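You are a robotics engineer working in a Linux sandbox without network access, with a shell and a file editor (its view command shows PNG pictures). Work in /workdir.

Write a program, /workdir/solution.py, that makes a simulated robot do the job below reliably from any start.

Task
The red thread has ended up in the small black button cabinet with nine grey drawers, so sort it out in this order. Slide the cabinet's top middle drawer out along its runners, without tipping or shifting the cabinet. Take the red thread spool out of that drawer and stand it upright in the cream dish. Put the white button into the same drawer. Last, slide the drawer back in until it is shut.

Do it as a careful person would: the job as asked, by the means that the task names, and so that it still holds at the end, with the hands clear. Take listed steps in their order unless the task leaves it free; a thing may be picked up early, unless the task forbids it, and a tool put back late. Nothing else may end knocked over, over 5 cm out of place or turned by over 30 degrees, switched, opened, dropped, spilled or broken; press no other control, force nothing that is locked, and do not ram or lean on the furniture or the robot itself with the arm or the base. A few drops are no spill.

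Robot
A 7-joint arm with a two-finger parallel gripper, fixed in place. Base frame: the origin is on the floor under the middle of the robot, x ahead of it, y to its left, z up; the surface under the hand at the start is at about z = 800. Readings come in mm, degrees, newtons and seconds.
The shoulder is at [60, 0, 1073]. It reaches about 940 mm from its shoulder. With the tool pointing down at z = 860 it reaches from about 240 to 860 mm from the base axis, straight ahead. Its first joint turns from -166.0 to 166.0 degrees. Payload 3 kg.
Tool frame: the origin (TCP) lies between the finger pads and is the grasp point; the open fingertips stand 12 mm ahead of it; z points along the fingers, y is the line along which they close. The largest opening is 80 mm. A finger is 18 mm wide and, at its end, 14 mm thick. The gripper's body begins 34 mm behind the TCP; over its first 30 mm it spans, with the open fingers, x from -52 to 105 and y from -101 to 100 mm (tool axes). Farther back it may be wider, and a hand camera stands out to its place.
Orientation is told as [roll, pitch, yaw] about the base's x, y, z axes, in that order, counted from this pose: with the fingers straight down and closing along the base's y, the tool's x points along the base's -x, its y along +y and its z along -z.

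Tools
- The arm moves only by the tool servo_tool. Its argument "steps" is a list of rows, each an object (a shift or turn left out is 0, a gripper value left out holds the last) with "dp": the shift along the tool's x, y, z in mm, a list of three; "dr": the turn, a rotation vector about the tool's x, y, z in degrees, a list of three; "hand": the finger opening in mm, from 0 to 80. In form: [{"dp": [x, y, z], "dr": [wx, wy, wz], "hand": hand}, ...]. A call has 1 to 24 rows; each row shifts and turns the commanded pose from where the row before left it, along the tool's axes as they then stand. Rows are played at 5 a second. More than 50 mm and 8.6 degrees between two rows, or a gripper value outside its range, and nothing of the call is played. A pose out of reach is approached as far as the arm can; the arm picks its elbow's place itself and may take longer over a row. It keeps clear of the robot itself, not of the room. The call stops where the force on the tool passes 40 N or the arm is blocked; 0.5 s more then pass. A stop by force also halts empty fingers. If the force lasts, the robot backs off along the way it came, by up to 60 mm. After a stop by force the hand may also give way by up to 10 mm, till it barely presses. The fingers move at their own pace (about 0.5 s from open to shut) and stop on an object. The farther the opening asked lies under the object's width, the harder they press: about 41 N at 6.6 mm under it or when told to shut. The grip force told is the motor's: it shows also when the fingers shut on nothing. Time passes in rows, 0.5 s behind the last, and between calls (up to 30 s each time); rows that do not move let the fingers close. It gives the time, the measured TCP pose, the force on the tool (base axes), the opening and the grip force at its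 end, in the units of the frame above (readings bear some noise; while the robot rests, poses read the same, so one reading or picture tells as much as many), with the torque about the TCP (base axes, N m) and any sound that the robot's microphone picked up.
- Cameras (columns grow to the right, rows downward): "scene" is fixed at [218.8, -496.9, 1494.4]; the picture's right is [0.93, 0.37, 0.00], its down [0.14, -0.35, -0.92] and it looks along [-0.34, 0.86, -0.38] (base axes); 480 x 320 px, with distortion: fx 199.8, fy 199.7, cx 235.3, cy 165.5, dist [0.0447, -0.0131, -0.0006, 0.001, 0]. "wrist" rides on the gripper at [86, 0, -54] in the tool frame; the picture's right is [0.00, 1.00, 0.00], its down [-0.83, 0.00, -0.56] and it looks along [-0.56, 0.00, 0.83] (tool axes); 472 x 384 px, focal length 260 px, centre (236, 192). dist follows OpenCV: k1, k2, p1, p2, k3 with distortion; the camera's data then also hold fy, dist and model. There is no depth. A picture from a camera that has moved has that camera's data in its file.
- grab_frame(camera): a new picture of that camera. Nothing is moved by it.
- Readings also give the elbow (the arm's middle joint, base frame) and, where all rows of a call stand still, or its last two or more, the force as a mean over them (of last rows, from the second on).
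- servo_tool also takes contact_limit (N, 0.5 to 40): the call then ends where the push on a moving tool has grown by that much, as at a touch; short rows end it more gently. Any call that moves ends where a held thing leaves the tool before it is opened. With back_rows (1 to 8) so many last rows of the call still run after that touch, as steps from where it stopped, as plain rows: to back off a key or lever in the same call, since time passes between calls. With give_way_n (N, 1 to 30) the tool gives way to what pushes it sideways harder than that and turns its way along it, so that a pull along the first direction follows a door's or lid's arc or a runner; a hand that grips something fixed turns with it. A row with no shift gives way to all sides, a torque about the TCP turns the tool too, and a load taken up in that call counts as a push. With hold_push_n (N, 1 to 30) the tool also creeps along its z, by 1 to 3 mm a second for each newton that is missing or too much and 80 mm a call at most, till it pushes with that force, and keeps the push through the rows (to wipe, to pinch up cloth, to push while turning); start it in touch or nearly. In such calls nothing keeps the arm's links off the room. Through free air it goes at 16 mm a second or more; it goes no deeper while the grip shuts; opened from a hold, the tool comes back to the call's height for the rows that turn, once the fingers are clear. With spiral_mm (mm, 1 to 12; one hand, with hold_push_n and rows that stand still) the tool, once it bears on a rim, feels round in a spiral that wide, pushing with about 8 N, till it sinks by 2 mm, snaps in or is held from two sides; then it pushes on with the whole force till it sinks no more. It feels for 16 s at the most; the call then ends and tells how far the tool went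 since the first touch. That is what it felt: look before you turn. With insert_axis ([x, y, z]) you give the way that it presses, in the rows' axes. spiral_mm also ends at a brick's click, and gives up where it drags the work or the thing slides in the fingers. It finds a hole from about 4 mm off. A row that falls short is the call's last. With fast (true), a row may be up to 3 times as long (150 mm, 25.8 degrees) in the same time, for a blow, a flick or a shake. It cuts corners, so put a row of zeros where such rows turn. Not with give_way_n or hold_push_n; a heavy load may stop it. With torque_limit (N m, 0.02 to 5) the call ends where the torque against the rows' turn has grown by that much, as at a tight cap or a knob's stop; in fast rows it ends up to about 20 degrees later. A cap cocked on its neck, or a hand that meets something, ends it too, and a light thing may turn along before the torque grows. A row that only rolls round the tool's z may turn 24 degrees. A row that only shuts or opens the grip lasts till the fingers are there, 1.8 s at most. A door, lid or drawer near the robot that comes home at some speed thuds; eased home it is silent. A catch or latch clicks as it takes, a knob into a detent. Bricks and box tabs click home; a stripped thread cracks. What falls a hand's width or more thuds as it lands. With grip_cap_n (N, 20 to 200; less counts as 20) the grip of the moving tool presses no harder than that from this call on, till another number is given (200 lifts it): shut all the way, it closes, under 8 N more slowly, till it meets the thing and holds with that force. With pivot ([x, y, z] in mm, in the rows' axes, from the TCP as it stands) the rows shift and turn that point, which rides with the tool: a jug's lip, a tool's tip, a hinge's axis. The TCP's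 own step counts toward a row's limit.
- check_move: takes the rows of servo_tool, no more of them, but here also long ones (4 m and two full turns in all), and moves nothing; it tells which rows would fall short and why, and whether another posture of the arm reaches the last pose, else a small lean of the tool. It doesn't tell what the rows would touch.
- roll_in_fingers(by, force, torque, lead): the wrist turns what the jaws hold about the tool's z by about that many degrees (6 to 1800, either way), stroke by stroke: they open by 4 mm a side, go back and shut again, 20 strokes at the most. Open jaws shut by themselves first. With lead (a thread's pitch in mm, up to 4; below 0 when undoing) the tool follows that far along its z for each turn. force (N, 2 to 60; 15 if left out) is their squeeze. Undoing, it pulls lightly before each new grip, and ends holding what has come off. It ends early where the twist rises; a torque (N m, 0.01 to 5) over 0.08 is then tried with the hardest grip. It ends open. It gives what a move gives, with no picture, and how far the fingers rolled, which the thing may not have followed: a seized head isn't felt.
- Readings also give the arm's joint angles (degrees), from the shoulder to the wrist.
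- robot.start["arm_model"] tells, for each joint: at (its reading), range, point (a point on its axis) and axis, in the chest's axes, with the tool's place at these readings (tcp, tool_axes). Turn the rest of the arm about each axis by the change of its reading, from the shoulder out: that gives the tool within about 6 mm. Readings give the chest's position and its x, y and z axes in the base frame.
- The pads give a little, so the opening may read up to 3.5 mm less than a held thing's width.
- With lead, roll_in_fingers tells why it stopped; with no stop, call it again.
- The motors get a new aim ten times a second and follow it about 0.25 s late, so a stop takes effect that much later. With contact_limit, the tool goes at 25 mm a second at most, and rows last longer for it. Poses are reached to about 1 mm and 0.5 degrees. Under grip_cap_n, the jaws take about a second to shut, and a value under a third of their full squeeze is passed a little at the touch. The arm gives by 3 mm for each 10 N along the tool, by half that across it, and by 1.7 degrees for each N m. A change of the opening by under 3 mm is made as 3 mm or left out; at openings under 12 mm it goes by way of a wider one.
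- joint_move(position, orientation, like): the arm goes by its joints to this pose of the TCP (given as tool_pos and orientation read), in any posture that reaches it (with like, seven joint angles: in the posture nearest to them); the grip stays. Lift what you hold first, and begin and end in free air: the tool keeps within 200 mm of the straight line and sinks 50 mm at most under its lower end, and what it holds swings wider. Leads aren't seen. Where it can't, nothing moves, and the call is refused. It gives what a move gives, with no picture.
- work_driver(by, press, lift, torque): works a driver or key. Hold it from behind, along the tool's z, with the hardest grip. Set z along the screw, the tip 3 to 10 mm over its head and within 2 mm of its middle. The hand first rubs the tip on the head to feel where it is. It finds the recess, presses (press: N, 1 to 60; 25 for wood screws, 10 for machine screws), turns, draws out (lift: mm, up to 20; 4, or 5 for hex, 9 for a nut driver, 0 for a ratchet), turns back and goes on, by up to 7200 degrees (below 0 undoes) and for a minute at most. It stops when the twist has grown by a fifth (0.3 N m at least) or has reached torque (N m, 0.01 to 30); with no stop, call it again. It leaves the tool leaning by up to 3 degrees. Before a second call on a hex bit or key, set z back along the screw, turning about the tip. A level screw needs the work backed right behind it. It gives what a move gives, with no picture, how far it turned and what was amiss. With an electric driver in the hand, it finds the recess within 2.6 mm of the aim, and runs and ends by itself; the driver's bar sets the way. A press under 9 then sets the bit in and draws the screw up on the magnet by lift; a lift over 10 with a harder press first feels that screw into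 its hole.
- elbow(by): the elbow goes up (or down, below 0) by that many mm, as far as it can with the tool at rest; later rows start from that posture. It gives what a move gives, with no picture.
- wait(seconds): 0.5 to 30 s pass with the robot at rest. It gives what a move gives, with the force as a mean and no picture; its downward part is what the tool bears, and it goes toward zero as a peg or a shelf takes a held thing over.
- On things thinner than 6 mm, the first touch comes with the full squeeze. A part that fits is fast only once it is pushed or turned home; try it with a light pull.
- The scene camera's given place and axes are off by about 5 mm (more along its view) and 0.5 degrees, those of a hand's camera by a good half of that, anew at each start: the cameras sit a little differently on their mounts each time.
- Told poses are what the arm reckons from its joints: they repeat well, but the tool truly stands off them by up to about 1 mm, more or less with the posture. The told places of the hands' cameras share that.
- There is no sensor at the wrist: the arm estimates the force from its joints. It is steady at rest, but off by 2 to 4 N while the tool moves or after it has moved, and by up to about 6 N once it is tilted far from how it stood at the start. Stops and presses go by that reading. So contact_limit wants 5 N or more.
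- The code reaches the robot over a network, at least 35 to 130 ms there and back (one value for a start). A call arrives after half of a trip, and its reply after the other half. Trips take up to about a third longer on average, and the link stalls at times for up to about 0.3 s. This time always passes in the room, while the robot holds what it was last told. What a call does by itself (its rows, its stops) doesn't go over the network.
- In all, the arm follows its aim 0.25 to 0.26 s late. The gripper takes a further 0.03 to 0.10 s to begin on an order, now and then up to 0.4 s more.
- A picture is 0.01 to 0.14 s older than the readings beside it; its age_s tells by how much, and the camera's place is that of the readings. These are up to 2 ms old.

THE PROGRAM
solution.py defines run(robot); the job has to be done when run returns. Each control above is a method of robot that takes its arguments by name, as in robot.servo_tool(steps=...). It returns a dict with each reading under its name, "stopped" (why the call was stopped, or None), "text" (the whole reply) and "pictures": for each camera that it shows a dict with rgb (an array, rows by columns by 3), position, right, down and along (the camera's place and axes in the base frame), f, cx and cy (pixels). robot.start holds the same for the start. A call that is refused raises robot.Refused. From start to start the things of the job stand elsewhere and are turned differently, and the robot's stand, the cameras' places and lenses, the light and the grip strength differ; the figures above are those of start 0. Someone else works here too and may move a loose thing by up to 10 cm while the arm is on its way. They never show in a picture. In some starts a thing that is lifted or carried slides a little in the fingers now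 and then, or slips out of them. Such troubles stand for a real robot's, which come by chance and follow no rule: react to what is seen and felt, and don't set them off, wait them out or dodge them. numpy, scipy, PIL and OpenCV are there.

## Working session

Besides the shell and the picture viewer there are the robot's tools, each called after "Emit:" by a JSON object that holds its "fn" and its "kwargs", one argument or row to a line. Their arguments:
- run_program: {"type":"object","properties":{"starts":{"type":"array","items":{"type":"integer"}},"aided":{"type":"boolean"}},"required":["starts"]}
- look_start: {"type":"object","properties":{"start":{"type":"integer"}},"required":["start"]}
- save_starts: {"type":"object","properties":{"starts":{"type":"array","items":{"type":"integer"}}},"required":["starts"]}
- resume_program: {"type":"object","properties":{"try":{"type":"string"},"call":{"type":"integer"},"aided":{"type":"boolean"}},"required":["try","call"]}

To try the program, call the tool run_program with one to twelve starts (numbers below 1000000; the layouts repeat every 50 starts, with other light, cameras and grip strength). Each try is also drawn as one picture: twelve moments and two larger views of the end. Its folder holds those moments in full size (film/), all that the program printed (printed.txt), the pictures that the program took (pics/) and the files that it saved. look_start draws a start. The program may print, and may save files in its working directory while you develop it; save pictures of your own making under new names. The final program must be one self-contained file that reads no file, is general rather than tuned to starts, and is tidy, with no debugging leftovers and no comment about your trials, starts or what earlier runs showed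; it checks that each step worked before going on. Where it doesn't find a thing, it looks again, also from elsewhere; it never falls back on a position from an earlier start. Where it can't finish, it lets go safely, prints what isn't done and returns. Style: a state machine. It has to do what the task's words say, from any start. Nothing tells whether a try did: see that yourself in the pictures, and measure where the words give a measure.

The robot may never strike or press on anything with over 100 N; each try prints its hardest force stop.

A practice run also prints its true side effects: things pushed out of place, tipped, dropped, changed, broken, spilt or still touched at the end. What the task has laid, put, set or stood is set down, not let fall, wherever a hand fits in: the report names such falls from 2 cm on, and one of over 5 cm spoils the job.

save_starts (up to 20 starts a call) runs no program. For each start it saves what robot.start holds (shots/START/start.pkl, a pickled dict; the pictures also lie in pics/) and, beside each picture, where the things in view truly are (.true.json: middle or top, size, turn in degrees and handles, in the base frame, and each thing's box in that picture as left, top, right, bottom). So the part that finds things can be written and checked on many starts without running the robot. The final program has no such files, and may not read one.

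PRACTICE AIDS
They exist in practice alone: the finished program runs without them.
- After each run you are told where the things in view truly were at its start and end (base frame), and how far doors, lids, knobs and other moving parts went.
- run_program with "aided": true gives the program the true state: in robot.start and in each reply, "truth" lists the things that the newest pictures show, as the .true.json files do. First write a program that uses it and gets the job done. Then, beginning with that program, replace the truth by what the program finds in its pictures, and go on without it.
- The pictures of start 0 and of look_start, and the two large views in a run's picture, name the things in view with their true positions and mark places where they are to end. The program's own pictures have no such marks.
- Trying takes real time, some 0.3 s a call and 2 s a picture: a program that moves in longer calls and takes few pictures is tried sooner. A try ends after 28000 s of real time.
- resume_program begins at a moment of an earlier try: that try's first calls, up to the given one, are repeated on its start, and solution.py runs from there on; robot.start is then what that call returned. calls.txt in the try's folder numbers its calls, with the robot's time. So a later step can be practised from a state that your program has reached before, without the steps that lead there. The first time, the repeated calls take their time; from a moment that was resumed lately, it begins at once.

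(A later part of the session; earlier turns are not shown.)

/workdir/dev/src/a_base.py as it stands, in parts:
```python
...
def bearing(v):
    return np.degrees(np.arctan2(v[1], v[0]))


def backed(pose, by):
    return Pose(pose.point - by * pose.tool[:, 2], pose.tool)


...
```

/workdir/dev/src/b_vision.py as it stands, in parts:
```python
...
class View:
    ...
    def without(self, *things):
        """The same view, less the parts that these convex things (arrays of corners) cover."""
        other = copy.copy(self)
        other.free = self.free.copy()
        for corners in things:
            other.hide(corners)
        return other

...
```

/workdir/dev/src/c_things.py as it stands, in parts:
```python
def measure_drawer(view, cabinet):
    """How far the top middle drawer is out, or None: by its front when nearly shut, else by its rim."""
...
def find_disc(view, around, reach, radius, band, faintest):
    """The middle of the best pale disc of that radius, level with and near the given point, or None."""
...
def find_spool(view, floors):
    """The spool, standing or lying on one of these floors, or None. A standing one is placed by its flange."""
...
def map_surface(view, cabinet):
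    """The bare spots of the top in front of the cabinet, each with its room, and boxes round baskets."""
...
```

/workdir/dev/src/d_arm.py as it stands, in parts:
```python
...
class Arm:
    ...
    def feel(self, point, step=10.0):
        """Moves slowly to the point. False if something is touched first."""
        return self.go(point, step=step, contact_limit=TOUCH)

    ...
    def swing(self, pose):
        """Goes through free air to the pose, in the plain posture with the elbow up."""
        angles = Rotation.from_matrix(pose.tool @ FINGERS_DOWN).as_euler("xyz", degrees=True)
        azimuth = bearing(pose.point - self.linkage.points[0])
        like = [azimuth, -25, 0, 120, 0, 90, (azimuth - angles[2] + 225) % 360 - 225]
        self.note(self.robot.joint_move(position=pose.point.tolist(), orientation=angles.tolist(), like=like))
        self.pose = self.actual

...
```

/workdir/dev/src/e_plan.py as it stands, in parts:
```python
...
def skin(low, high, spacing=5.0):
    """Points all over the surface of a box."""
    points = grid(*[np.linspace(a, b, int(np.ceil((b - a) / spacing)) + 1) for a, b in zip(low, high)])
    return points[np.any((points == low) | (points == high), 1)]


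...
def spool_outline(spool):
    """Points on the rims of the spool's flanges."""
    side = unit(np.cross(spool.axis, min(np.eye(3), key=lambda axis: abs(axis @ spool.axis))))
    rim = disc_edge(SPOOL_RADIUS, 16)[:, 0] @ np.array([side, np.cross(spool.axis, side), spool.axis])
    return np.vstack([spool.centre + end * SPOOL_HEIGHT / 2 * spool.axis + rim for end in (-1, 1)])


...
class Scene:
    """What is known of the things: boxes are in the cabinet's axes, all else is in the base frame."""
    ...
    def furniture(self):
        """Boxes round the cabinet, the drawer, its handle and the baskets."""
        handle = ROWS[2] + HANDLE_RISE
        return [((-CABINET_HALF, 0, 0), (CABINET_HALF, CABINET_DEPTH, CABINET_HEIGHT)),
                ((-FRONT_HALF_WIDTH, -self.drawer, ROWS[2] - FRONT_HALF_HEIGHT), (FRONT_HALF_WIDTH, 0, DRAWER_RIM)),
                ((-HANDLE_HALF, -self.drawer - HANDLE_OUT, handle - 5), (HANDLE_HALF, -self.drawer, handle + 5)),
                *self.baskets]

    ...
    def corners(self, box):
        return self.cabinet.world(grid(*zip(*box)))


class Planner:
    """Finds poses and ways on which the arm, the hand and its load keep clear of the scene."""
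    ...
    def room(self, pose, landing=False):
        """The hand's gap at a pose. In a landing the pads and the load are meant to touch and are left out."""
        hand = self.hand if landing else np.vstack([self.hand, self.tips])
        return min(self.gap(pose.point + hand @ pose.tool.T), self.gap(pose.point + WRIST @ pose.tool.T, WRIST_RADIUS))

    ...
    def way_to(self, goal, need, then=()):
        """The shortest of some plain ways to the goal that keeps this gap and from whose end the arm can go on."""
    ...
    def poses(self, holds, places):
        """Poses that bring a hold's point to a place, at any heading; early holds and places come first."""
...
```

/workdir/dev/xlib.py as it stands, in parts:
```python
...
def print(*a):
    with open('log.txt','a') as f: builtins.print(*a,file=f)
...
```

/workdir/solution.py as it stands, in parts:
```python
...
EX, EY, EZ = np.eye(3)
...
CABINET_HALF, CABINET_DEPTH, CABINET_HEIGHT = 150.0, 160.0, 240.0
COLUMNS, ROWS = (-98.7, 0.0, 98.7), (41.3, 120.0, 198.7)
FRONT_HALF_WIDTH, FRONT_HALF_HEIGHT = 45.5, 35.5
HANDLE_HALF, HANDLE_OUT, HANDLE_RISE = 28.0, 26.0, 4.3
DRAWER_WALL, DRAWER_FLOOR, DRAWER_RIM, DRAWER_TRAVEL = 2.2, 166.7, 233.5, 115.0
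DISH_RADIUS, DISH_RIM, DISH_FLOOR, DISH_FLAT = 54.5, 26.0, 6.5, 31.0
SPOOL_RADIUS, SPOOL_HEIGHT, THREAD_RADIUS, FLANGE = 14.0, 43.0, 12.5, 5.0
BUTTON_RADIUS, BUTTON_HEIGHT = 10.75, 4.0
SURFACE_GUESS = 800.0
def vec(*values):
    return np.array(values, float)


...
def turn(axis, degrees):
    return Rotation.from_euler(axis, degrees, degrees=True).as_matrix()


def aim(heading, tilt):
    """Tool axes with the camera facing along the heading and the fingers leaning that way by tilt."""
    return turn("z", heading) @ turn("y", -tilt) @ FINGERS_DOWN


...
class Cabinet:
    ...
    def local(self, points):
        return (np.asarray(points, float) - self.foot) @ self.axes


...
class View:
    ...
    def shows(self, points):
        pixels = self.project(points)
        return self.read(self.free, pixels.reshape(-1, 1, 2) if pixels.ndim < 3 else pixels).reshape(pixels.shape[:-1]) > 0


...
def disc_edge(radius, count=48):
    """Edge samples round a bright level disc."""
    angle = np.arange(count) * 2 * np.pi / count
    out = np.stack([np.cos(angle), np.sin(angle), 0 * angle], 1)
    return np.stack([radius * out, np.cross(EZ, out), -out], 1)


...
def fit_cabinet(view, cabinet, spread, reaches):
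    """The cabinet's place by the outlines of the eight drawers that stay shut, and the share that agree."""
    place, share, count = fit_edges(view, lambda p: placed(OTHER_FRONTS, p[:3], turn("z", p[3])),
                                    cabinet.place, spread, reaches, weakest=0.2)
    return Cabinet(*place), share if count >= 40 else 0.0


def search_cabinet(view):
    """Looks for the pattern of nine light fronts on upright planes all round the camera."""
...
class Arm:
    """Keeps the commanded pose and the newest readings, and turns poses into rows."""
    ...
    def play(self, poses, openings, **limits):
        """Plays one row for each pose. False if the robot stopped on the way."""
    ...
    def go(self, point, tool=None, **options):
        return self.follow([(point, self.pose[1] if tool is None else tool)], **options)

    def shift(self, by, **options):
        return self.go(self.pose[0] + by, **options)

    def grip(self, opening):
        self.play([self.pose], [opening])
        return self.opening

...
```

```bash
cd /workdir; cat > dev/src/f_job.py <<'E'
# ---------------------------------------------------------------- the job

# Where the hand looks from: its place in the cabinet's axes, its heading from straight on, its tilt.
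VIEWPOINTS = (((0, -185, 350), 0, -8), ((0, -45, 310), 0, 0), ((-120, -170, 290), -25, 0),
              ((130, -170, 290), 20, 0), ((0, 30, 370), 0, -15))
SHUT, AJAR, OPEN = 1.5, 44.0, 110.0
DEEPEST = 199.7  # the lowest that the tool gets in the drawer, with the hand's body just over its walls
PAD_MIDDLE = vec(0, 0, 3.5)
UPRIGHT = SPOOL_HEIGHT / 2 * EZ


class Trouble(Exception):
    """A step has not worked."""


def require(condition, trouble):
    if not condition:
        raise Trouble(trouble)


def standing_hold(spool):
    """The hold at which a spool, given in tool axes, stands upright."""
    return Hold(np.degrees(np.arctan2(-spool.axis[0], -spool.axis[2])), spool.centre)


def button_holds(sideways=(0,)):
    """A leaning hand takes the button with the pads' lowest corners."""
    return [Hold(tilt, vec(6.5 * np.sign(tilt), y, 10.3)) for tilt in (0, 15, 20, 24, 28, 31, -15, -30) for y in sideways]


class Job:
    """A state machine: each state is a method that does one step and returns the next state."""

    def __init__(self, robot):
        self.arm = Arm(robot)
        self.scene = None
        self.held_spool = None
        self.held_button = None
        self.button_inside = False
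        self.visits = Counter()

    def run(self):
        state, trouble = self.find_cabinet, "the steps did not lead on"
        while state is not None:
            self.visits[state.__name__] += 1
            if self.visits[state.__name__] > (40 if state == self.survey else 6):
                return self.give_up(trouble)
            try:
                state = state()
            except (Trouble, self.arm.robot.Refused) as why:
                state, trouble = self.survey if self.scene else self.find_cabinet, why
        print("Done: the spool stands in the dish, the white button is in the drawer, and the drawer is shut.")

    # ---- what is known

    @property
    def cabinet(self):
        return self.scene.cabinet

    def spool_in_drawer(self):
        if self.scene.spool is None:
            return False
        x, y, z = self.cabinet.local(self.scene.spool.centre)
        return abs(x) < FRONT_HALF_WIDTH and y < 0 and z > DRAWER_FLOOR

    def spool_in_dish(self):
        spool, dish = self.scene.spool, self.scene.dish
        return (spool is not None and dish is not None and spool.axis[2] > 0.9
                and np.linalg.norm(spool.centre - UPRIGHT - dish) < DISH_FLAT - 6)

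    def load(self):
        if self.held_spool is not None:
            return spool_outline(self.held_spool)
        return NOTHING if self.held_button is None else self.held_button.point + skin((-11, -11, -5), (11, 11, 5))

    def holds_something(self):
        """Feels whether the load is still between the fingers, and forgets it if not."""
        if not 10 < self.arm.opening < 32:
            self.held_spool = self.held_button = None
        return self.held_spool is not None or self.held_button is not None

    # ---- looking

    def look(self):
        """A new view, from which the cabinet's place is brought up to date where it shows."""
        view = self.arm.look()
        if self.holds_something():
            view = view.without(view.tcp + self.load() @ view.tool.T)
        cabinet, share = fit_cabinet(view.without(*map(self.scene.corners, self.scene.furniture()[1:2])),
                                     self.cabinet, (8, 8, 4, 3), (6, 4, 2))
        if share > 0.65:
            self.scene.cabinet = cabinet
        return view, share > 0.65

    def on_surface(self, view):
        return view.without(*map(self.scene.corners, self.scene.furniture()))

    def see_dish(self, view, around, reach):
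        rise = vec(0, 0, DISH_HEIGHT - 2 - DISH_FLOOR)
        rim = find_disc(self.on_surface(view), vec(*around[:2], self.cabinet.foot[2] + DISH_FLOOR) + rise, reach, DISH_RADIUS, 5, 0.15)
        return None if rim is None else rim - rise

    def see_button(self, view, around, reach):
        scene = self.scene
        others = [] if scene.spool is None else [spool_outline(scene.spool)]
        if scene.dish is not None:
            others.append(scene.dish + np.vstack([disc_edge(DISH_RADIUS + 2)[:, 0] + (DISH_HEIGHT - DISH_FLOOR) * EZ,
                                                  disc_edge(DISH_FLAT + 5)[:, 0] - DISH_FLOOR * EZ]))
        around = vec(*around[:2], self.cabinet.foot[2] + BUTTON_HEIGHT / 2)
        return find_disc(self.on_surface(view).without(*others), around, reach, BUTTON_RADIUS, 3.5, 0.3)

    def see_spool(self, view):
        """Looks for the spool on the surface or in the dish, then in the drawer, then on the cabinet."""
        scene, world = self.scene, self.cabinet.world
        spool = find_spool(self.on_surface(view), [Floor(world((0, -140, 0)), 340)])
        if spool is not None and scene.dish is not None and np.linalg.norm((spool.centre - scene.dish)[:2]) < DISH_RADIUS:
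            spool = find_spool(self.on_surface(view), [Floor(scene.dish, DISH_RADIUS)])
        if spool is None and scene.drawer > AJAR:
            spool = find_spool(view, [Floor(world((0, -scene.drawer / 2, DRAWER_FLOOR)), 55)])
        return spool or find_spool(view, [Floor(world((0, CABINET_DEPTH / 2, CABINET_HEIGHT)), CABINET_HALF)])

    def see_button_inside(self, view):
        middle = self.cabinet.world((0, -self.scene.drawer / 2, DRAWER_FLOOR + BUTTON_HEIGHT / 2))
        return find_disc(view, middle, 50, BUTTON_RADIUS, 3.5, 0.3) is not None

    # ---- moving

    def planner(self, opening, load=None, **changes):
        return Planner(self.arm, replace(self.scene, **changes), opening, self.load() if load is None else load)

    def follow(self, way, opening=None):
        for pose in way:
            require(self.arm.go(*pose, opening=opening), "the arm was stopped on its way")

    def travel(self, goal, opening):
        """Goes to a pose in the open. An empty hand takes this opening on the way."""
        opening = None if self.holds_something() else opening
        planner = self.planner(max(opening or 0, self.arm.opening))
        way = next(filter(None, (planner.way_to(goal, need + 2) for need in NEEDS)), None)
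        if way is None:
            self.arm.go(*backed(self.arm.pose, 40))
            self.arm.shift(max(FREE_HEIGHT - self.cabinet.local(self.arm.pose.point)[2], 0) * EZ, step=20)
            self.arm.swing(goal)
        self.follow(way or [goal], opening)

    def travel_to_viewpoint(self, point, heading, tilt):
        self.travel(Pose(self.cabinet.world(point), aim(self.cabinet.facing + heading, tilt)), 80)

    def touch_down(self, pose):
        """Goes in from the stand-off and sinks the last bit straight down till it touches."""
        self.follow([backed(pose._replace(point=pose.point + 8 * EZ), 25)])
        require(self.arm.feel(pose.point + 8 * EZ), "something is in the way")
        require(not self.arm.feel(pose.point - 12 * EZ, step=2), "no surface was felt")

    def let_go(self, opening):
        self.arm.grip(opening)
        self.held_spool = self.held_button = None
        self.arm.go(*backed(self.arm.pose, STAND_OFF), step=20)

    def grip_handle(self):
        def pose():
            point = (0, -self.scene.drawer - 16, ROWS[2] + HANDLE_RISE)
            return Pose(self.cabinet.world(point), aim(self.cabinet.facing, 35))

        self.travel(backed(pose(), STAND_OFF), 68)
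        self.look()
        self.follow([backed(pose(), 28)])
        require(self.arm.feel(pose().point), "the way to the handle is blocked")
        if not 50 < self.arm.grip(0) < 60:
            self.let_go(68)
            raise Trouble("the fingers missed the handle")

    def push_drawer(self, to):
        """Eases the drawer in by its handle, bearing down on it so that the light cabinet stays put."""
        self.grip_handle()
        inward = self.cabinet.axes[:, 1]
        way = self.scene.drawer - to
        self.arm.shift(-2 * EZ)
        if self.arm.shift(max(way - 8, 0) * inward - 3.5 * EZ, step=4.5):
            self.arm.shift(min(way, 8) * inward, step=2)
        self.scene.drawer = max(to, 0)
        self.let_go(68)

    def free_spots(self, near):
        """Bare spots of the surface, away from its edge and from all things, the nearest first."""
        spots = self.scene.spots[self.scene.spots[:, 3] > 38, :3]
        if self.scene.dish is not None:
            spots = spots[np.linalg.norm(spots - self.scene.dish, axis=1) > DISH_RADIUS + 35]
        return spots[np.argsort(np.linalg.norm(spots - near, axis=1))]

    def dish_landing(self, held, needs=NEEDS):
        middle = self.scene.dish + UPRIGHT
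        places = [middle] + [middle + 10 * turn("z", self.cabinet.facing + angle) @ EX for angle in (180, 135, 225, 90, 270)]
        planner = self.planner(40, spool_outline(held), spool=None)
        return planner.landing(planner.poses([standing_hold(held)], places), needs)

    def button_landing(self, button, needs=NEEDS, **changes):
        """The opening, the pose and the way for taking the button, if need be off the fingers' middle; or None."""
        for opening, sideways in ((34, (0,)), (60, (-13, 13)), (80, (-24, 24))):
            planner = self.planner(opening, NOTHING, button=None, **changes)
            landing = planner.landing(planner.poses(button_holds(sideways), [button]), needs)
            if landing:
                return (opening, *landing)
        return None

    def button_stays_in_reach(self, button):
        """Whether the hand will get at a button there with the drawer out and the spool in the dish."""
        spool = Spool(self.scene.dish + UPRIGHT, EZ)
        return self.button_landing(button, NEEDS[:1], drawer=OPEN + 2, spool=spool) is not None

    # ---- states

    def find_cabinet(self):
        outward = np.clip(bearing(self.arm.actual.point), -60, 60)
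        for azimuth, heading in ((outward, 25), (outward, 70), (outward, -25), (60, 30), (0, 0), (-60, -30)):
            point = turn("z", azimuth) @ vec(430, 0, SURFACE_GUESS + 490)
            self.arm.swing(Pose(point, aim(azimuth + heading, 0)))
            cabinet = search_cabinet(self.arm.look())
            if cabinet is not None:
                self.scene = replace(self.scene, cabinet=cabinet) if self.scene else Scene(cabinet)
                return self.survey
        raise Trouble("the cabinet was not found")

    def survey(self):
        """Finds all things anew, from further viewpoints while one is missing."""
        scene, found = self.scene, Scene(self.scene.cabinet, drawer=None)
        for viewpoint in VIEWPOINTS:
            self.travel_to_viewpoint(*viewpoint)
            view, sees_cabinet = self.look()
            if viewpoint is VIEWPOINTS[0]:
                if not sees_cabinet:
                    return self.find_cabinet
                scene.dish = scene.button = scene.spool = None
                scene.spots, baskets = map_surface(view, self.cabinet)
                scene.baskets = baskets or scene.baskets
            middle = self.cabinet.world((0, -140, 0))
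            if found.drawer is None:
                found.drawer = measure_drawer(view, self.cabinet)
                scene.drawer = scene.drawer if found.drawer is None else found.drawer
            if scene.dish is None:
                scene.dish = self.see_dish(view, middle, 260)
            if scene.spool is None and self.held_spool is None:
                scene.spool = self.see_spool(view)
            wants_button = self.held_button is None and not self.button_inside
            if scene.button is None and wants_button:
                scene.button = self.see_button(view, middle, 290)
            wants_spool = self.held_spool is None and self.visits["take_spool"] > 0
            if not (found.drawer is None or scene.dish is None or (wants_spool and scene.spool is None)
                    or (wants_button and scene.button is None)):
                return self.choose_step
        self.visits["survey"] += 12
        raise Trouble("a thing was not found")

    def choose_step(self):
        scene = self.scene
        self.visits["choose_step"] = 0
        if self.held_spool is not None:
            return self.stand_spool
        if self.held_button is not None:
            return self.put_button if self.spool_in_dish() and scene.drawer > OPEN - 12 else self.park_button
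        if scene.spool is not None and not self.spool_in_drawer() and not self.spool_in_dish():
            return self.pick_spool
        if self.spool_in_dish() and self.button_inside:
            return self.shut_drawer if scene.drawer > SHUT else None
        if scene.drawer < OPEN - 12:
            if not self.button_inside and self.visits["pick_button"] < 3 and not self.button_stays_in_reach(scene.button):
                return self.pick_button
            return self.pull_drawer if scene.drawer < AJAR - 8 else self.spread_drawer
        return self.pick_button if self.spool_in_dish() else self.take_spool

    def pull_drawer(self):
        """Draws the drawer ajar by its handle, bearing down on it so that the light cabinet stays put."""
        self.grip_handle()
        self.arm.shift(-4 * EZ)
        self.arm.shift((self.scene.drawer - AJAR) * self.cabinet.axes[:, 1], step=9)
        self.scene.drawer = AJAR
        self.let_go(68)
        return self.survey

    def spread_drawer(self):
        """Opens the fingers between the cabinet's face and the drawer's front: neither tips nor drags the cabinet."""
        world, tool = self.cabinet.world, aim(self.cabinet.facing - 90, 0)
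        middle = max((DRAWER_WALL - self.scene.drawer) / 2, -21)
        self.travel(Pose(world((0, middle, 275)), tool), 0)
        require(self.arm.feel(world((0, middle, 236))), "the fingers did not get into the drawer")
        openings = np.linspace(0, OPEN - 34, 21)
        self.arm.play([Pose(world((0, -16.5 - opening / 2, 236)), tool) for opening in openings], openings)
        self.scene.drawer = self.arm.opening + 34
        self.let_go(max(self.arm.opening - 8, 0))
        return self.survey

    def take_spool(self):
        """Takes the spool out of the drawer from straight above, by its waist."""
        world, tool = self.cabinet.world, aim(self.cabinet.facing, 0)
        x, y, _ = self.cabinet.local(self.scene.spool.centre) if self.scene.spool else (0, -self.scene.drawer / 2, 0)
        self.travel(Pose(world((x, y, 265)), tool), 36)
        spool = self.see_spool(self.arm.look())
        self.scene.spool = spool
        require(self.spool_in_drawer() and spool.axis[2] > 0.9, "the spool does not stand in the drawer")
        x, y, _ = self.cabinet.local(spool.centre)
        self.follow([Pose(world((x, y, 240)), tool)])
        inside = self.arm.feel(world((x, y, 219)))
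        self.arm.grip(31)
        if inside:
            self.arm.feel(world((x, y, DEEPEST)), step=4)
        if self.cabinet.local(self.arm.actual.point)[2] < DEEPEST + 10 and 12 < self.arm.grip(0) < 30:
            self.held_spool = Spool((spool.centre - self.arm.actual.point) @ tool * (1, 0, 1), -EZ)
            self.scene.spool = None
        self.arm.go(world((x, y, 290)), step=15)
        require(self.holds_something(), "the spool was not gripped")
        return self.stand_spool

    def set_spool_down(self, pose):
        self.touch_down(pose)
        place = self.arm.actual.point + self.arm.actual.tool @ self.held_spool.centre
        self.scene.spool = Spool(place, EZ)
        self.let_go(40)

    def stand_spool(self):
        """Stands the held spool in the dish; where the drawer is over the dish, it is put down for a new grip."""
        landing = self.dish_landing(self.held_spool, NEEDS if standing_hold(self.held_spool).tilt > 8 else NEEDS[:2])
        if landing is None:
            return self.park_spool
        pose, way = landing
        self.follow(way)
        dish = self.see_dish(self.look()[0], self.scene.dish, 130)
        require(dish is not None and np.linalg.norm(dish - self.scene.dish) < 7, "the dish has moved")
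        require(self.held_spool is not None, "the spool slipped out")
        self.set_spool_down(pose)
        return self.survey

    def park_spool(self):
        planner = self.planner(40)
        spots = self.free_spots(self.cabinet.world((0, -205, 0))) + UPRIGHT
        landing = planner.landing(planner.poses([standing_hold(self.held_spool)], spots))
        require(landing, "there is no place to put the spool down")
        self.follow(landing[1])
        self.set_spool_down(landing[0])
        self.scene.spool = self.see_spool(self.arm.look())
        require(self.scene.spool is not None, "the spool is not where it was put")
        return self.pick_spool

    def pick_spool(self):
        """Takes the spool from the surface with the hand leaning as much as the way into the dish needs."""
        spool = self.scene.spool
        planner = self.planner(44, spool=None)
        require(spool.axis[2] > 0.9, "the spool lies")
        for need, tilt in itertools.product(NEEDS, (0, 15, 25, 35)):
            up = EZ @ aim(0, tilt)
            held = Spool(PAD_MIDDLE - 1.5 * up, up)
            landing = self.dish_landing(held, [need]) and planner.landing(planner.poses([standing_hold(held)], [spool.centre]))
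            if landing:
                break
        else:
            return self.make_room
        pose, way = landing
        self.follow(way, 44)
        self.scene.spool = self.see_spool(self.arm.look())
        require(self.scene.spool is not None and np.linalg.norm(self.scene.spool.centre - spool.centre) < 7, "the spool has moved")
        self.follow([backed(pose, 35)])
        require(self.arm.feel(pose.point), "the way to the spool is blocked")
        if not 12 < self.arm.grip(0) < 30:
            self.let_go(44)
            raise Trouble("the spool was not gripped")
        self.held_spool, self.scene.spool = held, None
        self.arm.go(*backed(pose._replace(point=pose.point + 8 * EZ), 0))
        self.arm.go(*backed(self.arm.pose, STAND_OFF), step=20)
        require(self.holds_something(), "the spool slipped out")
        return self.stand_spool

    def make_room(self):
        """Eases the drawer part way back where it bars the way to a thing below it."""
        require(self.scene.drawer > AJAR + 10, "the hand does not fit in where it is needed")
        self.push_drawer(AJAR)
        return self.survey

    def pick_button(self):
        button = self.scene.button
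        landing = self.button_landing(button)
        if landing is None:
            return self.make_room
        opening, pose, way = landing
        self.follow(way, opening)
        seen = self.see_button(self.look()[0], button, 20)
        require(seen is not None and np.linalg.norm(seen - button) < 7, "the button has moved")
        self.touch_down(pose)
        self.arm.shift(0.8 * EZ)
        hold = Hold(np.degrees(np.arctan2(-pose.tool[2, 0], -pose.tool[2, 2])), (button - pose.point) @ pose.tool * (1, 0, 1))
        if not 17 < self.arm.grip(0) < 24:
            self.let_go(opening)
            raise Trouble("the button was not gripped")
        self.held_button, self.scene.button = hold, None
        self.arm.shift(6 * EZ)
        self.arm.go(*backed(self.arm.pose, STAND_OFF), step=20)
        require(self.holds_something(), "the button slipped out")
        return self.choose_step

    def park_button(self):
        """Moves the button out from under where the drawer will be."""
        planner, hold = self.planner(34), self.held_button
        spots = self.free_spots(self.arm.pose.point) + BUTTON_HEIGHT / 2 * EZ
        later = self.planner(34, NOTHING, drawer=OPEN + 2)
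        upright = aim(self.cabinet.facing, 0)
        spots = [spot for spot in spots if later.room(Pose(spot + 10 * EZ, upright), landing=True) > NEEDS[0] + 2]
        landing = planner.landing(planner.poses([hold], spots))
        require(landing, "there is no place to put the button down")
        self.follow(landing[1])
        self.touch_down(landing[0])
        self.let_go(34)
        return self.survey

    def put_button(self):
        """Lets the button go as deep in the drawer as the hand reaches."""
        above = self.cabinet.world((0, 46 - self.scene.drawer, 275))
        self.travel(Pose(above, aim(self.cabinet.facing, 0)), None)
        self.follow([Pose(above - 50 * EZ, self.arm.pose.tool)])
        self.arm.feel(above - (275 - DEEPEST + 4) * EZ, step=3)
        require(self.holds_something(), "the button slipped out")
        self.let_go(27)
        self.travel_to_viewpoint(*VIEWPOINTS[1])
        self.button_inside = self.see_button_inside(self.arm.look())
        return self.survey

    def shut_drawer(self):
        self.push_drawer(-2.5)
        return self.survey

    def give_up(self, trouble):
        print(f"Not done, as {trouble}.")


def run(robot):
    Job(robot).run()
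E
cat > dev/src/hooks.py <<'E'


# ======== development hooks ========
import pickle as _pk, builtins as _bi, time as _tm
def dbg(*a):
    with open('log.txt','a') as f: _bi.print(*[np.round(x,1).tolist() if isinstance(x,np.ndarray) else (round(x,2) if isinstance(x,float) else x) for x in a],file=f)
def _truth(T):
    o=[]
    for t in T or []:
        n=t['name']
        if n=='button cabinet' and 'centre' in t: o.append(f"cab{t['centre']}y{t['yaw']}t{t['tilt']}")
        elif 'top centre' in n and 'now' in t: o.append(f"d={t['now']}")
        elif n=='thread spool' and 'centre' in t: o.append(f"spool{t['centre']}t{t['tilt']}")
        elif 'dish' in n and 'centre' in t: o.append(f"dish{t['centre']}")
        elif 'button' in n and 'centre' in t and 'cabinet' not in n: o.append(f"{n}{t['centre']}")
    return ' '.join(o).replace('.0,',',').replace('.0]',']')
class _Spy:
    def __init__(s,robot):
        s.r=robot; s.start=robot.start; s.Refused=robot.Refused; s.last=robot.start; s.rec=[]; s.n=0; s.state='start'
        s.keep('start',{},robot.start)
    def keep(s,name,kw,rep):
        if 'tool_pos' in rep: s.last=rep
        d={k:s.last.get(k) for k in ('t','tool_pos','orientation','contact_force','torque','opening','joint angles','elbow')}
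        d.update(call=s.n,name=name,kw=kw,stopped=rep.get('stopped'),truth=rep.get('truth'),text=rep.get('text'),state=s.state)
        pics=rep.get('pictures') or {}
        if 'wrist' in pics: d['picture']=pics['wrist']
        if name=='start': d.update({k:rep.get(k) for k in ('arm_model','chest position','chest axes')})
        with open('rec.pkl','ab') as f: _pk.dump(d,f)
        if name not in('start','grab_frame'):
            txt=rep.get('text') or ''
            snd=[l[:80] for l in txt.split('\n') if 'sound' in l or 'heard' in l or 'out of reach' in l]
            dbg('  #%d'%s.n,name[:5],d['t'],d['tool_pos'],[round(a) for a in d['orientation']],'F',d['contact_force'],'op',d['opening'],'q',[round(a) for a in d['joint angles']],(d['stopped'] or '')[:90],*snd)
        elif name=='grab_frame': dbg('  #%d'%s.n,'picture',_truth(rep.get('truth')))
    def __getattr__(s,name):
        def f(**kw):
            rep=getattr(s.r,name)(**kw); s.n+=1; s.keep(name,kw,rep); return rep
        return f
def _wrap(name):
    f=getattr(Job,name)
    def g(self,*a):
        self.arm.robot.state=name; t0=_tm.process_time()
        if name!='choose_step': dbg('STATE',name)
        try: r=f(self,*a)
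        except Exception as e:
            dbg('TROUBLE',name,repr(e)); raise
        sc=self.scene
        if name in('survey',) and sc:
            L=lambda p: None if p is None else sc.cabinet.local(p)
            dbg('  SEEN cab',sc.cabinet.place,'d',float(sc.drawer),'dish',sc.dish,L(sc.dish),'button',sc.button,L(sc.button),'spool',*(sc.spool or [None]),'baskets',[np.round(b).tolist() for b in sc.baskets])
        if _tm.process_time()-t0>4: dbg('  cpu',name,_tm.process_time()-t0)
        return r
    g.__name__=name; setattr(Job,name,g)
for _n in 'find_cabinet survey choose_step pull_drawer spread_drawer take_spool stand_spool park_spool pick_spool make_room pick_button park_button put_button shut_drawer give_up'.split():
    if hasattr(Job,_n): _wrap(_n)
_run=run
def run(robot):
    try: _run(_Spy(robot))
    except Exception:
        import traceback; dbg(traceback.format_exc()); print('CRASH',traceback.format_exc()[-600:])
E
cat > dev/b.sh <<'E'
#!/bin/bash
cd /workdir/dev/src; cat [a-g]_*.py $1 > /workdir/solution.py; python3 -m py_compile /workdir/solution.py
E
chmod +x dev/b.sh; printf '\n' >> dev/src/c_things.py; dev/b.sh hooks.py; wc solution.py
```

```text
 1189  6714 59562 solution.py
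```

Emit:
{"fn": "run_program", "kwargs": {
  "starts": [3],
  "aided": true
}}

```text
start 3: the program ran to its end; ended at 468 s after 457 calls; force stops 0; side effects: none; picture: runs/012_start3/film.png
truly, at the start (base frame, mm): top centre drawer of the button cabinet middle [280.0, 718.0, 987.0], slid to 0.0 (shut 0.0, open 115.0); button dish top [276.0, 419.0, 806.0], turned -10.0 degrees; button middle [184.0, 482.0, 802.0], turned 15.0 degrees; top left drawer of the button cabinet middle [181.0, 718.0, 987.0], slid to 0.0 (shut 0.0, open 115.0); top right drawer of the button cabinet middle [379.0, 718.0, 987.0], slid to 0.0 (shut 0.0, open 115.0); middle left drawer of the button cabinet middle [181.0, 718.0, 908.0], slid to 0.0 (shut 0.0, open 115.0)
truly, at the end (base frame, mm): top centre drawer of the button cabinet middle [279.0, 607.0, 987.0], slid to 108.9 (shut 0.0, open 115.0); thread spool middle [278.0, 417.0, 828.0], turned -113.0 degrees; button dish top [276.0, 419.0, 806.0], turned -10.0 degrees; button middle [279.0, 640.0, 968.0], turned -90.0 degrees; top right drawer of the button cabinet middle [378.0, 716.0, 987.0], slid to 0.0 (shut 0.0, open 115.0); middle right drawer of the button cabinet middle [378.0, 716.0, 908.0], slid to 0.0 (shut 0.0, open 115.0); button middle [500.0, 420.0, 802.0], turned -90.0 degrees; button dish middle [276.0, 419.0, 813.0], turned -10.0 degrees; middle centre drawer of the button cabinet middle [279.0, 716.0, 908.0], slid to 0.0 (shut 0.0, open 115.0); button cabinet middle [279.0, 723.0, 920.0], turned -90.0 degrees; top left drawer of the button cabinet middle [181.0, 716.0, 987.0], slid to 0.0 (shut 0.0, open 115.0); crochet square middle [575.0, 590.0, 810.0], its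 own corners [[510.0, 646.0, 810.0], [519.0, 525.0, 810.0], [640.0, 534.0, 810.0], [631.0, 655.0, 810.0]], 100% lying open; bottom right drawer of the button cabinet middle [378.0, 716.0, 830.0], slid to 0.0 (shut 0.0, open 115.0); basket for finished work middle [650.0, 590.0, 865.0], turned 0.0 degrees; middle left drawer of the button cabinet middle [181.0, 716.0, 908.0], slid to 0.0 (shut 0.0, open 115.0); bottom centre drawer of the button cabinet middle [279.0, 716.0, 830.0], slid to 0.0 (shut 0.0, open 115.0)
truly, parts that move: top centre drawer of the button cabinet slides from 0 (shut) to 115 (open) mm: 0 at the start, 0 to 108.9 on the way, 108.9 at the end; top left drawer of the button cabinet slides from 0 (shut) to 115 (open) mm: 0 at the start, 0 to 0 on the way, 0 at the end; top right drawer of the button cabinet slides from 0 (shut) to 115 (open) mm: 0 at the start, 0 to 0 on the way, 0 at the end; middle left drawer of the button cabinet slides from 0 (shut) to 115 (open) mm: 0 at the start, 0 to 0 on the way, 0 at the end; middle centre drawer of the button cabinet slides from 0 (shut) to 115 (open) mm: 0 at the start, 0 to 0 on the way, 0 at the end; middle right drawer of the button cabinet slides from 0 (shut) to 115 (open) mm: 0 at the start, 0 to 0 on the way, 0 at the end; bottom centre drawer of the button cabinet slides from 0 (shut) to 115 (open) mm: 0 at the start, 0 to 0 on the way, 0 at the end; bottom right drawer of the button cabinet slides from 0 (shut) to 115 (open) mm: 0 at the start, 0 to 0 on the way, 0 at the end
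Not done, as it found no way there; nothing moved.
```

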